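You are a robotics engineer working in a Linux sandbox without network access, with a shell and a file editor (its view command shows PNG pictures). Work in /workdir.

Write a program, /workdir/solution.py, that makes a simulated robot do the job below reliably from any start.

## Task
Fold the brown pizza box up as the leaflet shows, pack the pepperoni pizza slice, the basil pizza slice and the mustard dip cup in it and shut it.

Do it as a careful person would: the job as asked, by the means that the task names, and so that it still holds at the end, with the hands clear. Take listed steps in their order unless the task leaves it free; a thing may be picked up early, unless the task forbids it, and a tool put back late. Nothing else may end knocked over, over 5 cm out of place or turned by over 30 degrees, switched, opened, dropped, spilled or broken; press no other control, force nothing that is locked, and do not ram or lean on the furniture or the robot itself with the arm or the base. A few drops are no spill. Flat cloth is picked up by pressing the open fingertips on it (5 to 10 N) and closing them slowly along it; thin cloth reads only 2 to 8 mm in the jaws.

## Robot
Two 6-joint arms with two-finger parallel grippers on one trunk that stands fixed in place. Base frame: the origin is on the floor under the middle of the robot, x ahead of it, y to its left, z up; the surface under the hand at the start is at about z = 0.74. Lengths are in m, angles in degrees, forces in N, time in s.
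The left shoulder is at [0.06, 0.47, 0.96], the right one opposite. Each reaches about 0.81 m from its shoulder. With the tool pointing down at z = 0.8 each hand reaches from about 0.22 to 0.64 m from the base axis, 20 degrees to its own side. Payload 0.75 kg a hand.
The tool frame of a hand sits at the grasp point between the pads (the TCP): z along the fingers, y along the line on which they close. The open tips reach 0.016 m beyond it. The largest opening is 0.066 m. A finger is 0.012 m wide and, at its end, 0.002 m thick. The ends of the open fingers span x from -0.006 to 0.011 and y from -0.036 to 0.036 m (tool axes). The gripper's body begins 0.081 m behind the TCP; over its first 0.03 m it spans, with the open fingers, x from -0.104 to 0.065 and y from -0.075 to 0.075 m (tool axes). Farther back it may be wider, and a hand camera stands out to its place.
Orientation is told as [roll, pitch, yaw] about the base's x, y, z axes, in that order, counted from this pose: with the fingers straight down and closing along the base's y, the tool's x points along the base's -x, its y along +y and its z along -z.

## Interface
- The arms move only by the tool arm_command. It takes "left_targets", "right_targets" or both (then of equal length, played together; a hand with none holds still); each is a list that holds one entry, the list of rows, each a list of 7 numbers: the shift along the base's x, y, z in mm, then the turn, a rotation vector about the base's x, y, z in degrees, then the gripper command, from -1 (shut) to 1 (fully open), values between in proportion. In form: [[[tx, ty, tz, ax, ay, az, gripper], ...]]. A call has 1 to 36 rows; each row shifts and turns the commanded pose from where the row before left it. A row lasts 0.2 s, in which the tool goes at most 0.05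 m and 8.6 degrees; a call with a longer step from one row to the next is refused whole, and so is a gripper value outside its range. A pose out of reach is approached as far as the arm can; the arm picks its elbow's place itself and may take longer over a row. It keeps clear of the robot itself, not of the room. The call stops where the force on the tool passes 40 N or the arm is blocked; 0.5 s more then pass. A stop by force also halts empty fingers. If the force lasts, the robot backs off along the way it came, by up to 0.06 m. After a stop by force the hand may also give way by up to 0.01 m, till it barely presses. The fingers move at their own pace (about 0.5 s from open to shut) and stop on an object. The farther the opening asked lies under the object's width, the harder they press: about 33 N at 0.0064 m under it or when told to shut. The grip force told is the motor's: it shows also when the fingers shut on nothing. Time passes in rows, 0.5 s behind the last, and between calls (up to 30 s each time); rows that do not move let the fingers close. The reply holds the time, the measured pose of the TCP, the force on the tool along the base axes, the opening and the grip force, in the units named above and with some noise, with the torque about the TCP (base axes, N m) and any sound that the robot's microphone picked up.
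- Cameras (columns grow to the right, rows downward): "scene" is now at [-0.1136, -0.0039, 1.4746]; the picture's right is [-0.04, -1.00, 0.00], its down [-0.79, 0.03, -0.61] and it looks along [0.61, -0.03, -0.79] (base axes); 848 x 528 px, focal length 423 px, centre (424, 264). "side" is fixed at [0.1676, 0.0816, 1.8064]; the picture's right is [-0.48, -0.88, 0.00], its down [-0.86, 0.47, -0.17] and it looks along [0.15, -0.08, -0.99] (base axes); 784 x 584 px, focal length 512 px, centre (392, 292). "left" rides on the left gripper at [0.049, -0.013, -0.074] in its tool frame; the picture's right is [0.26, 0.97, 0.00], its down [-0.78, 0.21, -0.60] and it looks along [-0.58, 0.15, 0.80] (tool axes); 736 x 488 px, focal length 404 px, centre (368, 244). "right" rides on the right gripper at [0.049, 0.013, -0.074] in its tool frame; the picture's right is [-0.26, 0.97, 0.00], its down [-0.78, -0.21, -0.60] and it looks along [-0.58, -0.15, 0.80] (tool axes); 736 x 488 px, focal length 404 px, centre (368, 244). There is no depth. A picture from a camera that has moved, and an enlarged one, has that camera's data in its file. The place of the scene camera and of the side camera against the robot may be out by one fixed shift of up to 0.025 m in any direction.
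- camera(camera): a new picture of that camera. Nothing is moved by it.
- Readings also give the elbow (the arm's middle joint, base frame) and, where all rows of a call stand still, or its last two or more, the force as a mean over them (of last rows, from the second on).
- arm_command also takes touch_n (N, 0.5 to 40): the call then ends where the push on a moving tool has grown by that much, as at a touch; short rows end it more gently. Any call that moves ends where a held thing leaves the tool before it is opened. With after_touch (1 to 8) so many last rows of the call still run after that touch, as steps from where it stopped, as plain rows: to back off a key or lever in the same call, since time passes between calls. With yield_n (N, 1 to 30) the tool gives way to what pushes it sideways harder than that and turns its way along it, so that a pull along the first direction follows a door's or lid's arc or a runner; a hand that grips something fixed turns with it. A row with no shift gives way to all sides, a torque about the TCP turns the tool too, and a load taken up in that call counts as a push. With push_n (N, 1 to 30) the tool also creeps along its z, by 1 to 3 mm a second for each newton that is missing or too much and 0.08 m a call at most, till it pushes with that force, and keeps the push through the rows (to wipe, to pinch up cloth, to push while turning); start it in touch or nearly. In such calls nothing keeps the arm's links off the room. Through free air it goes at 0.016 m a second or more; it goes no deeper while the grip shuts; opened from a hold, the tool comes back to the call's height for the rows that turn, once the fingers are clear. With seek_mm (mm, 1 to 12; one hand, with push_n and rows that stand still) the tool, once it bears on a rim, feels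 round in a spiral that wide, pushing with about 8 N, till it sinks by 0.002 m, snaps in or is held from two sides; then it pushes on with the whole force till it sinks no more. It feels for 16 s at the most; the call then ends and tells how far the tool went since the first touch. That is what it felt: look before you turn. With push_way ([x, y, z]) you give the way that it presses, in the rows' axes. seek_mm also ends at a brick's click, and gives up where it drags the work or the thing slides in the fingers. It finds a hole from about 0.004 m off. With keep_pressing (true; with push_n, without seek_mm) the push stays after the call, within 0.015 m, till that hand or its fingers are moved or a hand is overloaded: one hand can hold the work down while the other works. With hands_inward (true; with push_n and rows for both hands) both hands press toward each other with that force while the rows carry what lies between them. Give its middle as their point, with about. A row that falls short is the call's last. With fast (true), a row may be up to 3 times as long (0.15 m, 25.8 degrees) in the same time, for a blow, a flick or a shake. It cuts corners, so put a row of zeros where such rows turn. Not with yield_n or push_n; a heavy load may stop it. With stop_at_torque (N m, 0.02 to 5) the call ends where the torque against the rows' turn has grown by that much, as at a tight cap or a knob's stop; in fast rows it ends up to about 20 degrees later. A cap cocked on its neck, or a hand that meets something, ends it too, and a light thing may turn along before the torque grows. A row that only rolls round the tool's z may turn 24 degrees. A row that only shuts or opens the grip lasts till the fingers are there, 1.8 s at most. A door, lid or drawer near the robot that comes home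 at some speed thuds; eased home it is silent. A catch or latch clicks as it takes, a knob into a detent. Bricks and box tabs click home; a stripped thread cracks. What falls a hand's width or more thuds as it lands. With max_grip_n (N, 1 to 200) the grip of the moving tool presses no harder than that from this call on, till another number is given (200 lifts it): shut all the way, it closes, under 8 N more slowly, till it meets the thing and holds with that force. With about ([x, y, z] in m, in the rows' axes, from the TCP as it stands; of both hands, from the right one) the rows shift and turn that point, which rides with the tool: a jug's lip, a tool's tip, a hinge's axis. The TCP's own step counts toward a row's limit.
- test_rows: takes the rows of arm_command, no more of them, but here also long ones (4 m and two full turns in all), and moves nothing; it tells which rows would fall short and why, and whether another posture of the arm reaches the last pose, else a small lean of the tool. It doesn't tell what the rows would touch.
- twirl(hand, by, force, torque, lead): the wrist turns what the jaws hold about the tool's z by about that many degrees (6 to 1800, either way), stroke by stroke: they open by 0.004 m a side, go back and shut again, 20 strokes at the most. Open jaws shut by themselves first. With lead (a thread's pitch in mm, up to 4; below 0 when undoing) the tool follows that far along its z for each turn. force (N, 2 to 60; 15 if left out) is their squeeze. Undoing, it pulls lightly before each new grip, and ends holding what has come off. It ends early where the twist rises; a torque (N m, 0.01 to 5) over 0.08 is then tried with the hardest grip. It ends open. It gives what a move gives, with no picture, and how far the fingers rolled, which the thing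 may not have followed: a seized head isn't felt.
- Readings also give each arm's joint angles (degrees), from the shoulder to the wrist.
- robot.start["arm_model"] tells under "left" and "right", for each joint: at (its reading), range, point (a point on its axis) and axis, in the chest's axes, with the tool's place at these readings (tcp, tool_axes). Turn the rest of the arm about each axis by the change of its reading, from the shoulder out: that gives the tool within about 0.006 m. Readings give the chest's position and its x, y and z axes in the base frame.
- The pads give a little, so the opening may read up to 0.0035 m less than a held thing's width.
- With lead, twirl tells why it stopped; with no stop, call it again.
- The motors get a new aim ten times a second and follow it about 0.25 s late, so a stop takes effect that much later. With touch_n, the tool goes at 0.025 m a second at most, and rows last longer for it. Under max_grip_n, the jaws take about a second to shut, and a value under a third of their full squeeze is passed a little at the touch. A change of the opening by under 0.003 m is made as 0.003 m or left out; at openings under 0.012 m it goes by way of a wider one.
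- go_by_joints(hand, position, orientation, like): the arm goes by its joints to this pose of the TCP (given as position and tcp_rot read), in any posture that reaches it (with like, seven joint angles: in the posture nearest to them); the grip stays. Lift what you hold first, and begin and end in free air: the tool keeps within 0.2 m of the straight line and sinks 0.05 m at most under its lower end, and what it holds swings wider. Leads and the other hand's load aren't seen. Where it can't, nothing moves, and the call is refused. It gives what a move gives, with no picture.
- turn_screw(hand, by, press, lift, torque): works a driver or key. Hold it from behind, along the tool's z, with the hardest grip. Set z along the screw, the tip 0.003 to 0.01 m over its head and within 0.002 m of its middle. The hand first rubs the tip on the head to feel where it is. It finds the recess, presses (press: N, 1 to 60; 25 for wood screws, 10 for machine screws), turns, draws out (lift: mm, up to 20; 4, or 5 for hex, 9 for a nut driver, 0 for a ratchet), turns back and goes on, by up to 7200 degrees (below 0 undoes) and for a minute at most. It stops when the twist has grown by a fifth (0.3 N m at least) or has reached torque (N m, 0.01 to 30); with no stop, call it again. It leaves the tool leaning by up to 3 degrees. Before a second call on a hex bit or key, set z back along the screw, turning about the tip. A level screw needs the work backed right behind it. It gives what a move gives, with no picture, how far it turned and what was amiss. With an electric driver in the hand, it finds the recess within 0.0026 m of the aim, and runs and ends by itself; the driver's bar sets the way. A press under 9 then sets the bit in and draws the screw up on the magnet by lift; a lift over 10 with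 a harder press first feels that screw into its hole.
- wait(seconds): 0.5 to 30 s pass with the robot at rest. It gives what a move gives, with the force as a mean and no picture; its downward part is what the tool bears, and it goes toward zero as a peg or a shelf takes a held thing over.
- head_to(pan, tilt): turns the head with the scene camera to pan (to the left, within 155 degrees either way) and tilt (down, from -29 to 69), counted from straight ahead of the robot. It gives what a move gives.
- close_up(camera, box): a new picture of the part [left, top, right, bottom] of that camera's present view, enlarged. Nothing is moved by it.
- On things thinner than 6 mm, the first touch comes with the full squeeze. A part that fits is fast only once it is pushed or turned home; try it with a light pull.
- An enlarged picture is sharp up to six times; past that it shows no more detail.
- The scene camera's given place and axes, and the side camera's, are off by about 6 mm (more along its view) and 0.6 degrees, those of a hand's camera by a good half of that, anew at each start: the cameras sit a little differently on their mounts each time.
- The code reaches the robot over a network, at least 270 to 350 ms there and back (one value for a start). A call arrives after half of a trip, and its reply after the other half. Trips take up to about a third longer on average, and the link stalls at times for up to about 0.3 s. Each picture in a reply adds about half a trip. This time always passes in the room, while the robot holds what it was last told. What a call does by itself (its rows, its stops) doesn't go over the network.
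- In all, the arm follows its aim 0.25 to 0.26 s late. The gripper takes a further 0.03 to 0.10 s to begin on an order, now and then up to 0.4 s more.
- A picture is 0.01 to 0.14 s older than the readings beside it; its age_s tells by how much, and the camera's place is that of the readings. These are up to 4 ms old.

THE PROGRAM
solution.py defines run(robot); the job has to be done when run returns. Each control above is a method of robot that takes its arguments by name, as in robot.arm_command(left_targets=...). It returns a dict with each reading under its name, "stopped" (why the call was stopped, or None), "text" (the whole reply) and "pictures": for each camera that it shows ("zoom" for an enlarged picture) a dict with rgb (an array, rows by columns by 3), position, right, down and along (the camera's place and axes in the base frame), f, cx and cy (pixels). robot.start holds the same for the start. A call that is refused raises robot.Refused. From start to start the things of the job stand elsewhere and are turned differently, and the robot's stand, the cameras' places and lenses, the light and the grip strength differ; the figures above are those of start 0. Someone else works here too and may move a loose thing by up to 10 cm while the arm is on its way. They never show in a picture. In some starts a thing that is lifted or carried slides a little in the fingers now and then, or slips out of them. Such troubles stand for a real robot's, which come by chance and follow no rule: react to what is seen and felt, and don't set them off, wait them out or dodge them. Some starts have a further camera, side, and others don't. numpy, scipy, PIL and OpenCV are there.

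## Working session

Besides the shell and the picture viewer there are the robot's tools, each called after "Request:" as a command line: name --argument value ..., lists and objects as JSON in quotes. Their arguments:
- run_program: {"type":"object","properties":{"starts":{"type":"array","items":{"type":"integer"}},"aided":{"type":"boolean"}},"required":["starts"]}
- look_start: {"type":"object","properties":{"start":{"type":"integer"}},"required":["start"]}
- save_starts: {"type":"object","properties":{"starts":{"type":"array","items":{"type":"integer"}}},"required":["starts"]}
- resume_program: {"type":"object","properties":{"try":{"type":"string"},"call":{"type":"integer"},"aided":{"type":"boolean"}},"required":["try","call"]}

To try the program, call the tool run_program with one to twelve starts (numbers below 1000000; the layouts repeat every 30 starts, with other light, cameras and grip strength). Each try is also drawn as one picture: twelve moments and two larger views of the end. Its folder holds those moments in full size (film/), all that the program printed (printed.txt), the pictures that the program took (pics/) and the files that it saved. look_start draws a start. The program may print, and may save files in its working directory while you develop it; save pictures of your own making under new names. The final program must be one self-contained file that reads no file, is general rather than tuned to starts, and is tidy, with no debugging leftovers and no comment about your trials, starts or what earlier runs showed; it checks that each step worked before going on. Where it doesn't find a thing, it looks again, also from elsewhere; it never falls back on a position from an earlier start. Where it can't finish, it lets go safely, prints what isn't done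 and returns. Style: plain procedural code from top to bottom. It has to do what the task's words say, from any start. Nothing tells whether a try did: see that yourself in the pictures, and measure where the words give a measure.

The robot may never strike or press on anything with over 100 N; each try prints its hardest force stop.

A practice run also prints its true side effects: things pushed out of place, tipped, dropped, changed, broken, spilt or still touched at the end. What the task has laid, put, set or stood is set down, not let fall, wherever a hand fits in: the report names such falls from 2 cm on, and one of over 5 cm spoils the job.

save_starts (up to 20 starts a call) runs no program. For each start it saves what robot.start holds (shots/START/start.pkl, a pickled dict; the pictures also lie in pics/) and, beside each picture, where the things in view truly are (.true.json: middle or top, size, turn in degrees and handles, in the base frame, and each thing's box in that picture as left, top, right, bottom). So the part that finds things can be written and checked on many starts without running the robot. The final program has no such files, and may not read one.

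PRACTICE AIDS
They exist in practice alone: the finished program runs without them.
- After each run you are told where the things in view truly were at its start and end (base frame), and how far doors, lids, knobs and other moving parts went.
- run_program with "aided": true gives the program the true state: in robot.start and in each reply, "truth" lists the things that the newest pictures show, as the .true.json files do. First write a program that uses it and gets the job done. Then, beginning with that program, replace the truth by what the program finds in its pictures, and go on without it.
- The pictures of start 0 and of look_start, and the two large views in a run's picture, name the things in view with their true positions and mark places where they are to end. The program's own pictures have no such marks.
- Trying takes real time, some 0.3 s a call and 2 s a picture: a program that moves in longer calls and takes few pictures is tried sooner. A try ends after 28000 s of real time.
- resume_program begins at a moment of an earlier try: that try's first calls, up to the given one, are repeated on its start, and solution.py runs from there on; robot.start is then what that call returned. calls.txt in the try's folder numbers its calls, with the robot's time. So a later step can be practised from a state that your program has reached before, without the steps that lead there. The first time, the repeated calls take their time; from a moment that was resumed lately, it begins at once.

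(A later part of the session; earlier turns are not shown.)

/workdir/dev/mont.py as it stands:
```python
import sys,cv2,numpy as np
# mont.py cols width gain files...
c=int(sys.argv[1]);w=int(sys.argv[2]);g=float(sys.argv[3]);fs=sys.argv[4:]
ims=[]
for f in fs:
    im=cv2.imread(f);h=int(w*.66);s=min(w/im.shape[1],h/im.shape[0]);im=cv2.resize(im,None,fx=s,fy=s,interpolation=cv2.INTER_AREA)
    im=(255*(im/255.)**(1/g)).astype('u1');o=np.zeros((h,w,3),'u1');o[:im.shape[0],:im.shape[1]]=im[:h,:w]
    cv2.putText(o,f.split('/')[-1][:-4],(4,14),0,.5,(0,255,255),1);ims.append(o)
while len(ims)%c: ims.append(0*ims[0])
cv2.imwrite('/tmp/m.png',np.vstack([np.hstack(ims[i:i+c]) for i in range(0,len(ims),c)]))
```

Request:
run_program --starts '[1008,1048,1079,1083,1111,1146,1181,1212,1247,1279]'

```text
start 1008: the program ran to its end; ended at 1124 s after 451 calls; force stops 0; side effects: none; picture: runs/112_start1008/film.png
truly, at the start (base frame, m): brown pizza box middle [0.429, 0.035, 0.741], turned 161.0 degrees; pepperoni pizza slice middle [0.512, 0.311, 0.75], turned 3.0 degrees; brown pizza box inside top [0.429, 0.033, 0.743], turned 161.0 degrees; basil pizza slice middle [0.681, 0.402, 0.75], turned -68.0 degrees; mustard dip cup middle [0.541, -0.357, 0.754], turned 24.0 degrees; brown pizza box right front ear middle [0.358, 0.191, 0.741], turned to -0.0 degrees (shut 90.0, open 0.0); brown pizza box right back ear middle [0.278, -0.043, 0.741], turned to 0.0 degrees (shut 90.0, open 0.0); brown pizza box right lid wing middle [0.247, -0.161, 0.741], turned to 0.0 degrees (shut 90.0, open 0.0); brown pizza box back wall middle [0.389, -0.082, 0.741], turned to -0.0 degrees (shut 90.0, open 0.0); brown pizza box inner wall middle [0.487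, 0.203, 0.741], turned to 0.0 degrees (shut 90.0, open 0.0); brown pizza box wall top middle [0.478, 0.177, 0.741], turned to -0.0 degrees (shut 90.0, open 0.0); brown pizza box front wall middle [0.469, 0.151, 0.741], turned to -0.0 degrees (shut 90.0, open 0.0); brown pizza box right side middle [0.318, 0.073, 0.741], turned to 0.0 degrees (shut 90.0, open 0.0); brown pizza box lid middle [0.351, -0.193, 0.741], turned to 0.0 degrees (shut 90.0, open 0.0); brown pizza box left back ear middle [0.501, -0.12, 0.741], turned to 0.0 degrees (shut 90.0, open 0.0); brown pizza box lid flap middle [0.314, -0.301, 0.741], turned to 0.0 degrees (shut 90.0, open 0.0)
truly, at the end (base frame, m): brown pizza box middle [0.37, 0.015, 0.741], turned 179.0 degrees; pepperoni pizza slice middle [0.407, 0.04, 0.753], turned -90.0 degrees; basil pizza slice middle [0.334, 0.041, 0.753], turned -91.0 degrees; mustard dip cup middle [0.369, -0.038, 0.757], turned 25.0 degrees; brown pizza box wall top middle [0.372, 0.111, 0.79], turned to 90.5 degrees (shut 90.0, open 0.0)
truly, parts that move: brown pizza box right front ear turns from 90 (shut) to 0 (open) degrees: -0 at the start, -59.6 to 163.3 on the way, 89.6 at the end; brown pizza box right back ear turns from 90 (shut) to 0 (open) degrees: 0 at the start, -59.5 to 163.5 on the way, 89.6 at the end; brown pizza box right lid wing turns from 90 (shut) to 0 (open) degrees: 0 at the start, -0.1 to 146.4 on the way, 87.9 at the end; brown pizza box back wall turns from 90 (shut) to 0 (open) degrees: -0 at the start, -0 to 90.5 on the way, 89.4 at the end; brown pizza box inner wall turns from 90 (shut) to 0 (open) degrees: 0 at the start, -1.4 to 106.5 on the way, 88.6 at the end; brown pizza box wall top turns from 90 (shut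) to 0 (open) degrees: -0 at the start, -0 to 98.4 on the way, 90.5 at the end; brown pizza box front wall turns from 90 (shut) to 0 (open) degrees: -0 at the start, -0 to 90.6 on the way, 89.4 at the end; brown pizza box right side turns from 90 (shut) to 0 (open) degrees: 0 at the start, 0 to 154.8 on the way, 90.2 at the end
Starting this step again: the basil slice has moved.
The box is folded, packed and shut.

start 1048: the program ran to its end; ended at 1134 s after 456 calls; force stops 0; side effects: none; picture: runs/112_start1048/film.png
truly, at the start (base frame, m): brown pizza box middle [0.474, 0.013, 0.741], turned 171.0 degrees; pepperoni pizza slice middle [0.376, 0.313, 0.75], turned 31.0 degrees; brown pizza box inside top [0.473, 0.012, 0.743], turned 171.0 degrees; basil pizza slice middle [0.735, 0.323, 0.75], turned -19.0 degrees; mustard dip cup middle [0.453, -0.506, 0.754], turned -104.0 degrees; brown pizza box right back ear middle [0.338, -0.089, 0.741], turned to 0.0 degrees (shut 90.0, open 0.0); brown pizza box right lid wing middle [0.329, -0.211, 0.741], turned to 0.0 degrees (shut 90.0, open 0.0); brown pizza box back wall middle [0.455, -0.108, 0.741], turned to -0.0 degrees (shut 90.0, open 0.0); brown pizza box right side middle [0.357, 0.032, 0.741], turned to 0.0 degrees (shut 90.0, open 0.0); brown pizza box right front ear middle [0.376, 0.155, 0.741], turned to -0.0 degrees (shut 90.0, open 0.0); brown pizza box lid middle [0.436, -0.225, 0.741], turned to 0.0 degrees (shut 90.0, open 0.0); brown pizza box front wall middle [0.493, 0.135, 0.741], turned to -0.0 degrees (shut 90.0, open 0.0); brown pizza box wall top middle [0.497, 0.162, 0.741], turned to -0.0 degrees (shut 90.0, open 0.0); brown pizza box inner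 wall middle [0.501, 0.189, 0.741], turned to 0.0 degrees (shut 90.0, open 0.0); brown pizza box left back ear middle [0.571, -0.126, 0.741], turned to 0.0 degrees (shut 90.0, open 0.0); brown pizza box lid flap middle [0.419, -0.337, 0.741], turned to 0.0 degrees (shut 90.0, open 0.0)
truly, at the end (base frame, m): brown pizza box middle [0.364, 0.017, 0.741], turned -180.0 degrees; pepperoni pizza slice middle [0.397, 0.043, 0.753], turned -90.0 degrees; brown pizza box inside top [0.364, 0.016, 0.743], turned -180.0 degrees; basil pizza slice middle [0.33, 0.043, 0.753], turned -90.0 degrees; mustard dip cup middle [0.367, -0.045, 0.757], turned -103.0 degrees; brown pizza box wall top middle [0.364, 0.113, 0.79], turned to 90.1 degrees (shut 90.0, open 0.0)
truly, parts that move: brown pizza box right back ear turns from 90 (shut) to 0 (open) degrees: 0 at the start, -56.4 to 163.2 on the way, 89.6 at the end; brown pizza box right lid wing turns from 90 (shut) to 0 (open) degrees: 0 at the start, -0.2 to 145.1 on the way, 87.9 at the end; brown pizza box back wall turns from 90 (shut) to 0 (open) degrees: -0 at the start, -0 to 90.5 on the way, 90 at the end; brown pizza box right side turns from 90 (shut) to 0 (open) degrees: 0 at the start, 0 to 153.9 on the way, 90.4 at the end; brown pizza box right front ear turns from 90 (shut) to 0 (open) degrees: -0 at the start, -56.4 to 163 on the way, 89.6 at the end; brown pizza box lid turns from 90 (shut) to 0 (open) degrees: 0 at the start, 0 to 92.2 on the way, 92.2 at the end; brown pizza box front wall turns from 90 (shut) to 0 (open) degrees: -0 at the start, -0 to 90.6 on the way, 89.4 at the end; brown pizza box wall top turns from 90 (shut) to 0 (open) degrees: -0 at the start, -0.6 to 98.3 on the way, 90.1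 at the end
Starting this step again: the basil slice is not in the fingers.
The box is folded, packed and shut.

start 1079: the program ran to its end; ended at 1193 s after 480 calls; force stops 0; side effects: none; picture: runs/112_start1079/film.png
truly, at the start (base frame, m): brown pizza box middle [0.442, 0.172, 0.741], turned 179.0 degrees; pepperoni pizza slice middle [0.501, 0.519, 0.75], turned 43.0 degrees; brown pizza box inside top [0.442, 0.171, 0.743], turned 179.0 degrees; basil pizza slice middle [0.651, 0.15, 0.75], turned 94.0 degrees; mustard dip cup middle [0.479, -0.315, 0.754], turned 16.0 degrees; brown pizza box right front ear middle [0.327, 0.3, 0.741], turned to -0.0 degrees (shut 90.0, open 0.0); brown pizza box front wall middle [0.445, 0.296, 0.741], turned to -0.0 degrees (shut 90.0, open 0.0); brown pizza box wall top middle [0.446, 0.323, 0.741], turned to -0.0 degrees (shut 90.0, open 0.0); brown pizza box inner wall middle [0.446, 0.35, 0.741], turned to 0.0 degrees (shut 90.0, open 0.0); brown pizza box right side middle [0.324, 0.175, 0.741], turned to 0.0 degrees (shut 90.0, open 0.0); brown pizza box right lid wing middle [0.328, -0.07, 0.741], turned to 0.0 degrees (shut 90.0, open 0.0); brown pizza box right back ear middle [0.322, 0.052, 0.741], turned to 0.0 degrees (shut 90.0, open 0.0); brown pizza box lid middle [0.437, -0.069, 0.741], turned to 0.0 degrees (shut 90.0, open 0.0); brown pizza box back wall middle [0.44, 0.049, 0.741], turned to -0.0 degrees (shut 90.0, open 0.0); brown pizza box left front ear middle [0.563, 0.295, 0.741], turned to -0.0 degrees (shut 90.0, open 0.0); brown pizza box left side middle [0.56, 0.17, 0.741], turned to 0.0 degrees (shut 90.0, open 0.0)
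truly, at the end (base frame, m): brown pizza box middle [0.37, 0.015, 0.741], turned 178.0 degrees; pepperoni pizza slice middle [0.405, 0.038, 0.753], turned -91.0 degrees; brown pizza box inside top [0.37, 0.013, 0.743], turned 178.0 degrees; basil pizza slice middle [0.337, 0.041, 0.753], turned 88.0 degrees; mustard dip cup middle [0.369, -0.04, 0.757], turned 18.0 degrees; brown pizza box wall top middle [0.373, 0.111, 0.79], turned to 89.0 degrees (shut 90.0, open 0.0)
truly, parts that move: brown pizza box right front ear turns from 90 (shut) to 0 (open) degrees: -0 at the start, -52.9 to 163.2 on the way, 89.6 at the end; brown pizza box front wall turns from 90 (shut) to 0 (open) degrees: -0 at the start, -0 to 90.5 on the way, 89.4 at the end; brown pizza box wall top turns from 90 (shut) to 0 (open) degrees: -0 at the start, -1.2 to 98.3 on the way, 89 at the end; brown pizza box inner wall turns from 90 (shut) to 0 (open) degrees: 0 at the start, -0.9 to 101.7 on the way, 90.2 at the end; brown pizza box right side turns from 90 (shut) to 0 (open) degrees: 0 at the start, 0 to 152.9 on the way, 90.3 at the end; brown pizza box right lid wing turns from 90 (shut) to 0 (open) degrees: 0 at the start, 0 to 145.3 on the way, 87.9 at the end; brown pizza box right back ear turns from 90 (shut) to 0 (open) degrees: 0 at the start, -52.9 to 162.7 on the way, 89.6 at the end; brown pizza box lid turns from 90 (shut) to 0 (open) degrees: 0 at the start, 0 to 92.4 on the way, 92.4 at the end
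Starting this step again: the basil slice has moved.
The box is folded, packed and shut.

start 1083: the program ran to its end; ended at 1163 s after 457 calls; force stops 0; side effects: none; picture: runs/112_start1083/film.png
truly, at the start (base frame, m): brown pizza box middle [0.444, -0.094, 0.741], turned 28.0 degrees; pepperoni pizza slice middle [0.454, 0.358, 0.75], turned 146.0 degrees; brown pizza box inside top [0.443, -0.093, 0.743], turned 28.0 degrees; basil pizza slice middle [0.665, 0.381, 0.75], turned 179.0 degrees; mustard dip cup middle [0.5, -0.41, 0.754], turned -117.0 degrees; brown pizza box left side middle [0.339, -0.149, 0.741], turned to 0.0 degrees (shut 90.0, open 0.0); brown pizza box left back ear middle [0.282, -0.041, 0.741], turned to 0.0 degrees (shut 90.0, open 0.0); brown pizza box left front ear middle [0.398, -0.26, 0.741], turned to -0.0 degrees (shut 90.0, open 0.0); brown pizza box back wall middle [0.386, 0.015, 0.741], turned to -0.0 degrees (shut 90.0, open 0.0); brown pizza box front wall middle [0.501, -0.203, 0.741], turned to -0.0 degrees (shut 90.0, open 0.0); brown pizza box lid middle [0.331, 0.119, 0.741], turned to -0.0 degrees (shut 90.0, open 0.0); brown pizza box wall top middle [0.514, -0.228, 0.741], turned to -0.0 degrees (shut 90.0, open 0.0); brown pizza box lid flap middle [0.278, 0.22, 0.741], turned to 0.0 degrees (shut 90.0, open 0.0); brown pizza box right lid wing middle [0.426, 0.173, 0.741], turned to 0.0 degrees (shut 90.0, open 0.0); brown pizza box left lid wing middle [0.234, 0.071, 0.741], turned to 0.0 degrees (shut 90.0, open 0.0); brown pizza box inner wall middle [0.527, -0.251, 0.741], turned to 0.0 degrees (shut 90.0, open 0.0)
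truly, at the end (base frame, m): brown pizza box middle [0.374, -0.013, 0.741], turned 0.0 degrees; pepperoni pizza slice middle [0.409, -0.042, 0.753], turned 90.0 degrees; brown pizza box inside top [0.374, -0.011, 0.743], turned 0.0 degrees; basil pizza slice middle [0.34, -0.037, 0.753], turned -90.0 degrees; mustard dip cup middle [0.372, 0.046, 0.757], turned -117.0 degrees
truly, parts that move: brown pizza box left side turns from 90 (shut) to 0 (open) degrees: 0 at the start, 0 to 153.5 on the way, 90.1 at the end; brown pizza box left back ear turns from 90 (shut) to 0 (open) degrees: 0 at the start, -54.9 to 163 on the way, 89.6 at the end; brown pizza box left front ear turns from 90 (shut) to 0 (open) degrees: -0 at the start, -55 to 163.8 on the way, 89.6 at the end; brown pizza box back wall turns from 90 (shut) to 0 (open) degrees: -0 at the start, -0 to 90.5 on the way, 90 at the end; brown pizza box front wall turns from 90 (shut) to 0 (open) degrees: -0 at the start, -0 to 90.5 on the way, 89.4 at the end; brown pizza box lid turns from 90 (shut) to 0 (open) degrees: -0 at the start, -0 to 92.1 on the way, 92.1 at the end; brown pizza box wall top turns from 90 (shut) to 0 (open) degrees: -0 at the start, -1.4 to 97.7 on the way, 89.5 at the end; brown pizza box lid flap turns from 90 (shut) to 0 (open) degrees: 0 at the start, -24.1 to 126.3 on the way, 88.1 at the end
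Starting this step again: the dip cup has moved.
The box is folded, packed and shut.

start 1111: the program ran to its end; ended at 1195 s after 452 calls; force stops 0; side effects: none; picture: runs/112_start1111/film.png
truly, at the start (base frame, m): brown pizza box middle [0.459, 0.085, 0.741], turned 166.0 degrees; pepperoni pizza slice middle [0.437, 0.397, 0.75], turned -123.0 degrees; brown pizza box inside top [0.459, 0.083, 0.743], turned 166.0 degrees; basil pizza slice middle [0.594, 0.357, 0.75], turned -77.0 degrees; mustard dip cup middle [0.518, -0.459, 0.754], turned 115.0 degrees; brown pizza box right front ear middle [0.375, 0.235, 0.741], turned to -0.0 degrees (shut 90.0, open 0.0); brown pizza box inner wall middle [0.503, 0.257, 0.741], turned to 0.0 degrees (shut 90.0, open 0.0); brown pizza box wall top middle [0.496, 0.231, 0.741], turned to -0.0 degrees (shut 90.0, open 0.0); brown pizza box front wall middle [0.489, 0.204, 0.741], turned to -0.0 degrees (shut 90.0, open 0.0); brown pizza box right lid wing middle [0.295, -0.126, 0.741], turned to 0.0 degrees (shut 90.0, open 0.0); brown pizza box right back ear middle [0.315, -0.006, 0.741], turned to 0.0 degrees (shut 90.0, open 0.0); brown pizza box back wall middle [0.429, -0.035, 0.741], turned to -0.0 degrees (shut 90.0, open 0.0); brown pizza box lid middle [0.401, -0.149, 0.741], turned to 0.0 degrees (shut 90.0, open 0.0); brown pizza box right side middle [0.345, 0.114, 0.741], turned to 0.0 degrees (shut 90.0, open 0.0); brown pizza box lid flap middle [0.373, -0.259, 0.741], turned to 0.0 degrees (shut 90.0, open 0.0); brown pizza box left lid wing middle [0.505, -0.179, 0.741], turned to 0.0 degrees (shut 90.0, open 0.0)
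truly, at the end (base frame, m): brown pizza box middle [0.38, 0.021, 0.741], turned -180.0 degrees; pepperoni pizza slice middle [0.412, 0.046, 0.753], turned -89.0 degrees; basil pizza slice middle [0.345, 0.044, 0.753], turned -89.0 degrees; mustard dip cup middle [0.381, -0.036, 0.757], turned 116.0 degrees; brown pizza box wall top middle [0.379, 0.117, 0.79], turned to 90.6 degrees (shut 90.0, open 0.0)
truly, parts that move: brown pizza box right front ear turns from 90 (shut) to 0 (open) degrees: -0 at the start, -55.4 to 163 on the way, 89.6 at the end; brown pizza box inner wall turns from 90 (shut) to 0 (open) degrees: 0 at the start, -1.5 to 101.6 on the way, 88.6 at the end; brown pizza box wall top turns from 90 (shut) to 0 (open) degrees: -0 at the start, -0 to 98.4 on the way, 90.6 at the end; brown pizza box front wall turns from 90 (shut) to 0 (open) degrees: -0 at the start, -0 to 90.6 on the way, 89.4 at the end; brown pizza box right lid wing turns from 90 (shut) to 0 (open) degrees: 0 at the start, 0 to 145.3 on the way, 87.9 at the end; brown pizza box right back ear turns from 90 (shut) to 0 (open) degrees: 0 at the start, -55.3 to 162.4 on the way, 89.6 at the end; brown pizza box back wall turns from 90 (shut) to 0 (open) degrees: -0 at the start, -0 to 90.5 on the way, 89.5 at the end; brown pizza box lid turns from 90 (shut) to 0 (open) degrees: 0 at the start, 0 to 92.6 on the way, 92.6 at the end
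The box is folded, packed and shut.

start 1146: the program ran to its end; ended at 1155 s after 453 calls; force stops 0; side effects: none; picture: runs/112_start1146/film.png
truly, at the start (base frame, m): brown pizza box middle [0.437, -0.044, 0.741], turned 16.0 degrees; pepperoni pizza slice middle [0.331, 0.443, 0.75], turned -89.0 degrees; brown pizza box inside top [0.436, -0.042, 0.743], turned 16.0 degrees; basil pizza slice middle [0.584, 0.386, 0.75], turned 105.0 degrees; mustard dip cup middle [0.44, -0.454, 0.754], turned 173.0 degrees; brown pizza box left side middle [0.323, -0.075, 0.741], turned to 0.0 degrees (shut 90.0, open 0.0); brown pizza box lid middle [0.372, 0.189, 0.741], turned to 0.0 degrees (shut 90.0, open 0.0); brown pizza box left front ear middle [0.357, -0.196, 0.741], turned to -0.0 degrees (shut 90.0, open 0.0); brown pizza box left lid wing middle [0.267, 0.163, 0.741], turned to 0.0 degrees (shut 90.0, open 0.0); brown pizza box back wall middle [0.404, 0.075, 0.741], turned to -0.0 degrees (shut 90.0, open 0.0); brown pizza box front wall middle [0.47, -0.162, 0.741], turned to -0.0 degrees (shut 90.0, open 0.0); brown pizza box right lid wing middle [0.476, 0.221, 0.741], turned to 0.0 degrees (shut 90.0, open 0.0); brown pizza box lid flap middle [0.342, 0.298, 0.741], turned to 0.0 degrees (shut 90.0, open 0.0); brown pizza box left back ear middle [0.29, 0.043, 0.741], turned to 0.0 degrees (shut 90.0, open 0.0); brown pizza box wall top middle [0.477, -0.189, 0.741], turned to -0.0 degrees (shut 90.0, open 0.0); brown pizza box inner wall middle [0.484, -0.215, 0.741], turned to 0.0 degrees (shut 90.0, open 0.0)
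truly, at the end (base frame, m): brown pizza box middle [0.359, -0.015, 0.741], turned 0.0 degrees; pepperoni pizza slice middle [0.395, -0.041, 0.753], turned -91.0 degrees; brown pizza box inside top [0.359, -0.013, 0.743], turned 0.0 degrees; basil pizza slice middle [0.325, -0.035, 0.753], turned 90.0 degrees; mustard dip cup middle [0.361, 0.047, 0.757], turned 173.0 degrees; brown pizza box wall top middle [0.359, -0.111, 0.79], turned to 88.9 degrees (shut 90.0, open 0.0)
truly, parts that move: brown pizza box left side turns from 90 (shut) to 0 (open) degrees: 0 at the start, 0 to 153.1 on the way, 90.1 at the end; brown pizza box lid turns from 90 (shut) to 0 (open) degrees: 0 at the start, 0 to 91.1 on the way, 91.1 at the end; brown pizza box left front ear turns from 90 (shut) to 0 (open) degrees: -0 at the start, -53.7 to 161.7 on the way, 89.6 at the end; brown pizza box left lid wing turns from 90 (shut) to 0 (open) degrees: 0 at the start, 0 to 146.8 on the way, 87.9 at the end; brown pizza box back wall turns from 90 (shut) to 0 (open) degrees: -0 at the start, -0 to 90.5 on the way, 90.5 at the end; brown pizza box front wall turns from 90 (shut) to 0 (open) degrees: -0 at the start, -0 to 89.6 on the way, 89.4 at the end; brown pizza box right lid wing turns from 90 (shut) to 0 (open) degrees: 0 at the start, -0.7 to 145.6 on the way, 87.8 at the end; brown pizza box lid flap turns from 90 (shut) to 0 (open) degrees: 0 at the start, -31.5 to 127.5 on the way, 89.2 at the end
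Starting this step again: the dip cup has moved.
The box is folded, packed and shut.

start 1181: the program ran to its end; ended at 1107 s after 456 calls; force stops 0; side effects: none; picture: runs/112_start1181/film.png
truly, at the start (base frame, m): brown pizza box middle [0.449, 0.218, 0.741], turned 161.0 degrees; pepperoni pizza slice middle [0.383, 0.497, 0.75], turned 116.0 degrees; brown pizza box inside top [0.449, 0.216, 0.743], turned 161.0 degrees; basil pizza slice middle [0.623, 0.433, 0.75], turned -111.0 degrees; mustard dip cup middle [0.355, -0.419, 0.754], turned 40.0 degrees; brown pizza box right front ear middle [0.378, 0.374, 0.741], turned to -0.0 degrees (shut 90.0, open 0.0); brown pizza box inner wall middle [0.507, 0.386, 0.741], turned to 0.0 degrees (shut 90.0, open 0.0); brown pizza box wall top middle [0.498, 0.361, 0.741], turned to -0.0 degrees (shut 90.0, open 0.0); brown pizza box right lid wing middle [0.268, 0.022, 0.741], turned to 0.0 degrees (shut 90.0, open 0.0); brown pizza box front wall middle [0.489, 0.335, 0.741], turned to -0.0 degrees (shut 90.0, open 0.0); brown pizza box lid middle [0.371, -0.01, 0.741], turned to 0.0 degrees (shut 90.0, open 0.0); brown pizza box lid flap middle [0.335, -0.118, 0.741], turned to 0.0 degrees (shut 90.0, open 0.0); brown pizza box right side middle [0.338, 0.256, 0.741], turned to 0.0 degrees (shut 90.0, open 0.0); brown pizza box right back ear middle [0.298, 0.14, 0.741], turned to 0.0 degrees (shut 90.0, open 0.0); brown pizza box back wall middle [0.409, 0.101, 0.741], turned to -0.0 degrees (shut 90.0, open 0.0); brown pizza box left lid wing middle [0.473, -0.048, 0.741], turned to 0.0 degrees (shut 90.0, open 0.0)
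truly, at the end (base frame, m): brown pizza box middle [0.373, 0.019, 0.741], turned -179.0 degrees; pepperoni pizza slice middle [0.406, 0.044, 0.753], turned 91.0 degrees; brown pizza box inside top [0.373, 0.017, 0.743], turned -179.0 degrees; basil pizza slice middle [0.337, 0.045, 0.753], turned -89.0 degrees; mustard dip cup middle [0.37, -0.038, 0.757], turned 41.0 degrees
truly, parts that move: brown pizza box right front ear turns from 90 (shut) to 0 (open) degrees: -0 at the start, -54.2 to 160.3 on the way, 89.6 at the end; brown pizza box inner wall turns from 90 (shut) to 0 (open) degrees: 0 at the start, -1.2 to 98.3 on the way, 90.2 at the end; brown pizza box wall top turns from 90 (shut) to 0 (open) degrees: -0 at the start, -0 to 98.3 on the way, 88.9 at the end; brown pizza box right lid wing turns from 90 (shut) to 0 (open) degrees: 0 at the start, 0 to 145.4 on the way, 87.9 at the end; brown pizza box front wall turns from 90 (shut) to 0 (open) degrees: -0 at the start, -0 to 90.6 on the way, 89.4 at the end; brown pizza box lid turns from 90 (shut) to 0 (open) degrees: 0 at the start, 0 to 92.1 on the way, 92.1 at the end; brown pizza box lid flap turns from 90 (shut) to 0 (open) degrees: 0 at the start, -22.8 to 126.6 on the way, 88.1 at the end; brown pizza box right side turns from 90 (shut) to 0 (open) degrees: 0 at the start, 0 to 153.2 on the way, 90.4 at the end
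Starting this step again: the basil slice has moved.
The box is folded, packed and shut.

start 1212: the program ran to its end; ended at 1116 s after 432 calls; force stops 0; side effects: none; picture: runs/112_start1212/film.png
truly, at the start (base frame, m): brown pizza box middle [0.412, 0.076, 0.741], turned 156.0 degrees; pepperoni pizza slice middle [0.344, 0.397, 0.75], turned -96.0 degrees; brown pizza box inside top [0.411, 0.074, 0.743], turned 156.0 degrees; basil pizza slice middle [0.596, 0.326, 0.75], turned -58.0 degrees; mustard dip cup middle [0.346, -0.407, 0.754], turned 28.0 degrees; brown pizza box back wall middle [0.363, -0.037, 0.741], turned to -0.0 degrees (shut 90.0, open 0.0); brown pizza box right front ear middle [0.354, 0.237, 0.741], turned to -0.0 degrees (shut 90.0, open 0.0); brown pizza box lid middle [0.315, -0.145, 0.741], turned to 0.0 degrees (shut 90.0, open 0.0); brown pizza box right back ear middle [0.255, 0.011, 0.741], turned to 0.0 degrees (shut 90.0, open 0.0); brown pizza box inner wall middle [0.483, 0.238, 0.741], turned to 0.0 degrees (shut 90.0, open 0.0); brown pizza box wall top middle [0.472, 0.214, 0.741], turned to -0.0 degrees (shut 90.0, open 0.0); brown pizza box front wall middle [0.461, 0.189, 0.741], turned to -0.0 degrees (shut 90.0, open 0.0); brown pizza box left back ear middle [0.471, -0.084, 0.741], turned to 0.0 degrees (shut 90.0, open 0.0); brown pizza box right lid wing middle [0.215, -0.105, 0.741], turned to 0.0 degrees (shut 90.0, open 0.0); brown pizza box left lid wing middle [0.413, -0.192, 0.741], turned to 0.0 degrees (shut 90.0, open 0.0); brown pizza box right side middle [0.304, 0.123, 0.741], turned to 0.0 degrees (shut 90.0, open 0.0)
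truly, at the end (base frame, m): brown pizza box middle [0.374, 0.019, 0.741], turned 179.0 degrees; pepperoni pizza slice middle [0.406, 0.045, 0.753], turned -91.0 degrees; basil pizza slice middle [0.341, 0.044, 0.753], turned -91.0 degrees; mustard dip cup middle [0.374, -0.037, 0.757], turned 27.0 degrees; brown pizza box wall top middle [0.376, 0.115, 0.79], turned to 89.3 degrees (shut 90.0, open 0.0)
truly, parts that move: brown pizza box back wall turns from 90 (shut) to 0 (open) degrees: -0 at the start, -0 to 90.5 on the way, 89.4 at the end; brown pizza box right front ear turns from 90 (shut) to 0 (open) degrees: -0 at the start, -52 to 163.2 on the way, 89.6 at the end; brown pizza box lid turns from 90 (shut) to 0 (open) degrees: 0 at the start, 0 to 92.6 on the way, 92.6 at the end; brown pizza box right back ear turns from 90 (shut) to 0 (open) degrees: 0 at the start, -51.9 to 162.7 on the way, 89.6 at the end; brown pizza box inner wall turns from 90 (shut) to 0 (open) degrees: 0 at the start, -1.5 to 98.8 on the way, 89.8 at the end; brown pizza box wall top turns from 90 (shut) to 0 (open) degrees: -0 at the start, -0 to 98 on the way, 89.3 at the end; brown pizza box front wall turns from 90 (shut) to 0 (open) degrees: -0 at the start, -0 to 90.5 on the way, 89.4 at the end; brown pizza box left back ear turns from 90 (shut) to 0 (open) degrees: 0 at the start, -68.4 to 159.8 on the way, 89.5 at the end
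Starting this step again: the dip cup has moved.
The box is folded, packed and shut.

start 1247: the program ran to its end; ended at 1104 s after 446 calls; force stops 0; side effects: none; picture: runs/112_start1247/film.png
truly, at the start (base frame, m): brown pizza box middle [0.448, 0.091, 0.741], turned 178.0 degrees; pepperoni pizza slice middle [0.362, 0.402, 0.75], turned 159.0 degrees; brown pizza box inside top [0.448, 0.089, 0.743], turned 178.0 degrees; basil pizza slice middle [0.589, 0.346, 0.75], turned -129.0 degrees; mustard dip cup middle [0.467, -0.462, 0.754], turned 130.0 degrees; brown pizza box inner wall middle [0.454, 0.268, 0.741], turned to 0.0 degrees (shut 90.0, open 0.0); brown pizza box wall top middle [0.453, 0.241, 0.741], turned to -0.0 degrees (shut 90.0, open 0.0); brown pizza box right back ear middle [0.326, -0.028, 0.741], turned to 0.0 degrees (shut 90.0, open 0.0); brown pizza box front wall middle [0.452, 0.214, 0.741], turned to -0.0 degrees (shut 90.0, open 0.0); brown pizza box right lid wing middle [0.332, -0.15, 0.741], turned to 0.0 degrees (shut 90.0, open 0.0); brown pizza box back wall middle [0.444, -0.032, 0.741], turned to -0.0 degrees (shut 90.0, open 0.0); brown pizza box right front ear middle [0.334, 0.219, 0.741], turned to -0.0 degrees (shut 90.0, open 0.0); brown pizza box lid middle [0.44, -0.15, 0.741], turned to 0.0 degrees (shut 90.0, open 0.0); brown pizza box left front ear middle [0.57, 0.212, 0.741], turned to -0.0 degrees (shut 90.0, open 0.0); brown pizza box right side middle [0.33, 0.095, 0.741], turned to 0.0 degrees (shut 90.0, open 0.0); brown pizza box left back ear middle [0.562, -0.036, 0.741], turned to 0.0 degrees (shut 90.0, open 0.0)
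truly, at the end (base frame, m): brown pizza box middle [0.369, 0.02, 0.741], turned -180.0 degrees; pepperoni pizza slice middle [0.401, 0.044, 0.753], turned 91.0 degrees; brown pizza box inside top [0.369, 0.018, 0.743], turned -180.0 degrees; basil pizza slice middle [0.333, 0.05, 0.753], turned -89.0 degrees; mustard dip cup middle [0.368, -0.037, 0.757], turned 131.0 degrees; brown pizza box wall top middle [0.368, 0.116, 0.789], turned to 90.7 degrees (shut 90.0, open 0.0)
truly, parts that move: brown pizza box inner wall turns from 90 (shut) to 0 (open) degrees: 0 at the start, -0.8 to 97.9 on the way, 88.5 at the end; brown pizza box wall top turns from 90 (shut) to 0 (open) degrees: -0 at the start, -1 to 98.4 on the way, 90.7 at the end; brown pizza box right back ear turns from 90 (shut) to 0 (open) degrees: 0 at the start, -55 to 162.3 on the way, 89.6 at the end; brown pizza box front wall turns from 90 (shut) to 0 (open) degrees: -0 at the start, -0 to 90.6 on the way, 89.4 at the end; brown pizza box right lid wing turns from 90 (shut) to 0 (open) degrees: 0 at the start, 0 to 145.6 on the way, 87.9 at the end; brown pizza box back wall turns from 90 (shut) to 0 (open) degrees: -0 at the start, -0 to 90.5 on the way, 89.5 at the end; brown pizza box right front ear turns from 90 (shut) to 0 (open) degrees: -0 at the start, -55.1 to 161.9 on the way, 89.6 at the end; brown pizza box lid turns from 90 (shut) to 0 (open) degrees: 0 at the start, 0 to 92.8 on the way, 92.8 at the end
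The box is folded, packed and shut.

start 1279: the program ran to its end; ended at 1097 s after 445 calls; force stops 0; side effects: none; picture: runs/112_start1279/film.png
truly, at the start (base frame, m): brown pizza box middle [0.365, 0.142, 0.741], turned -172.0 degrees; pepperoni pizza slice middle [0.359, 0.478, 0.75], turned -178.0 degrees; brown pizza box inside top [0.366, 0.14, 0.743], turned -172.0 degrees; basil pizza slice middle [0.506, 0.428, 0.75], turned -50.0 degrees; mustard dip cup middle [0.349, -0.309, 0.754], turned -129.0 degrees; brown pizza box right back ear middle [0.267, 0.003, 0.741], turned to 0.0 degrees (shut 90.0, open 0.0); brown pizza box back wall middle [0.383, 0.02, 0.741], turned to -0.0 degrees (shut 90.0, open 0.0); brown pizza box right lid wing middle [0.294, -0.116, 0.741], turned to 0.0 degrees (shut 90.0, open 0.0); brown pizza box right side middle [0.249, 0.125, 0.741], turned to 0.0 degrees (shut 90.0, open 0.0); brown pizza box lid middle [0.401, -0.097, 0.741], turned to 0.0 degrees (shut 90.0, open 0.0); brown pizza box left back ear middle [0.5, 0.038, 0.741], turned to 0.0 degrees (shut 90.0, open 0.0); brown pizza box left lid wing middle [0.508, -0.084, 0.741], turned to 0.0 degrees (shut 90.0, open 0.0); brown pizza box lid flap middle [0.417, -0.209, 0.741], turned to 0.0 degrees (shut 90.0, open 0.0); brown pizza box inner wall middle [0.34, 0.318, 0.741], turned to 0.0 degrees (shut 90.0, open 0.0); brown pizza box wall top middle [0.343, 0.291, 0.741], turned to 0.0 degrees (shut 90.0, open 0.0); brown pizza box left side middle [0.482, 0.159, 0.741], turned to 0.0 degrees (shut 90.0, open 0.0)
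truly, at the end (base frame, m): brown pizza box middle [0.372, 0.022, 0.741], turned -180.0 degrees; pepperoni pizza slice middle [0.408, 0.048, 0.753], turned 91.0 degrees; brown pizza box inside top [0.372, 0.021, 0.743], turned -180.0 degrees; basil pizza slice middle [0.339, 0.05, 0.753], turned -90.0 degrees; mustard dip cup middle [0.372, -0.034, 0.757], turned -133.0 degrees; brown pizza box wall top middle [0.371, 0.119, 0.79], turned to 89.1 degrees (shut 90.0, open 0.0)
truly, parts that move: brown pizza box right back ear turns from 90 (shut) to 0 (open) degrees: 0 at the start, -53.5 to 163.3 on the way, 89.6 at the end; brown pizza box back wall turns from 90 (shut) to 0 (open) degrees: -0 at the start, -0 to 90.5 on the way, 89.8 at the end; brown pizza box right lid wing turns from 90 (shut) to 0 (open) degrees: 0 at the start, -0.1 to 145.7 on the way, 87.9 at the end; brown pizza box right side turns from 90 (shut) to 0 (open) degrees: 0 at the start, 0 to 153 on the way, 90.1 at the end; brown pizza box lid turns from 90 (shut) to 0 (open) degrees: 0 at the start, 0 to 92 on the way, 92 at the end; brown pizza box left back ear turns from 90 (shut) to 0 (open) degrees: 0 at the start, -68.4 to 161.3 on the way, 89.6 at the end; brown pizza box left lid wing turns from 90 (shut) to 0 (open) degrees: 0 at the start, 0 to 146.7 on the way, 87.8 at the end; brown pizza box lid flap turns from 90 (shut) to 0 (open) degrees: 0 at the start, -24.1 to 126.8 on the way, 88.2 at the end
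The box is folded, packed and shut.
```

```bash
cd /workdir && cmp solution.py runs/112_start1279/solution.py && cmp solution.py keep/v10.py && echo same && grep -n -i "truth\|pickle\|open(\|debug\|trial\|TODO" solution.py; python dev/mont.py 5 300 1 $(for d in runs/112_start*; do ls $d/pics/*zoom.png | sort -t/ -k4 -n | tail -1; done)
```

```text
same
```

View /tmp/m.png

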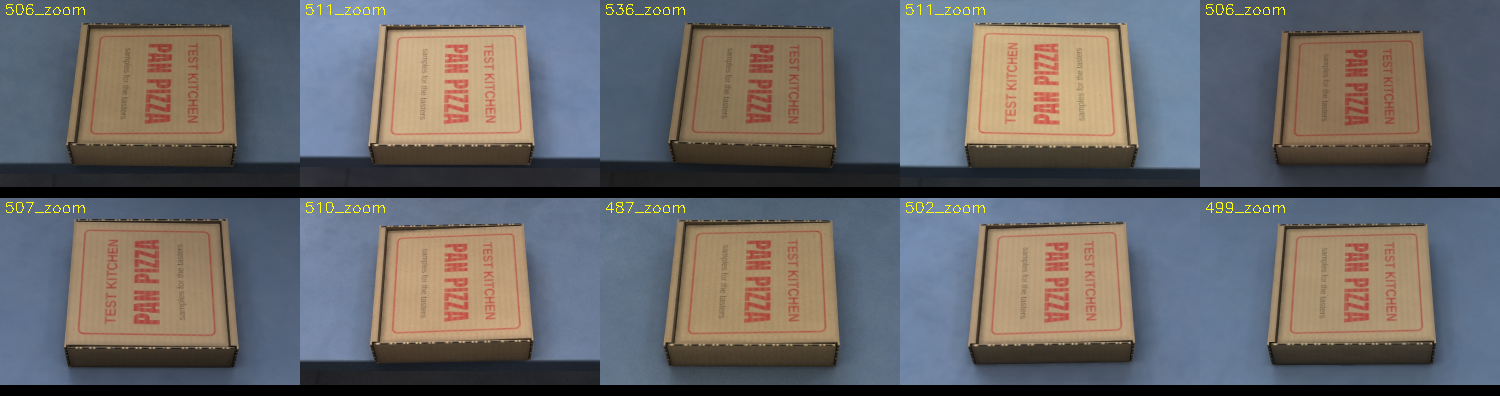

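```bash
cd /workdir && cmp solution.py keep/v10.py && echo identical && wc -l solution.py && python3 -m py_compile solution.py && echo compiles && grep -nE "open\(|pickle|truth|imwrite|np\.load|np\.save" solution.py | head
```

```text
identical
1579 solution.py
compiles
```

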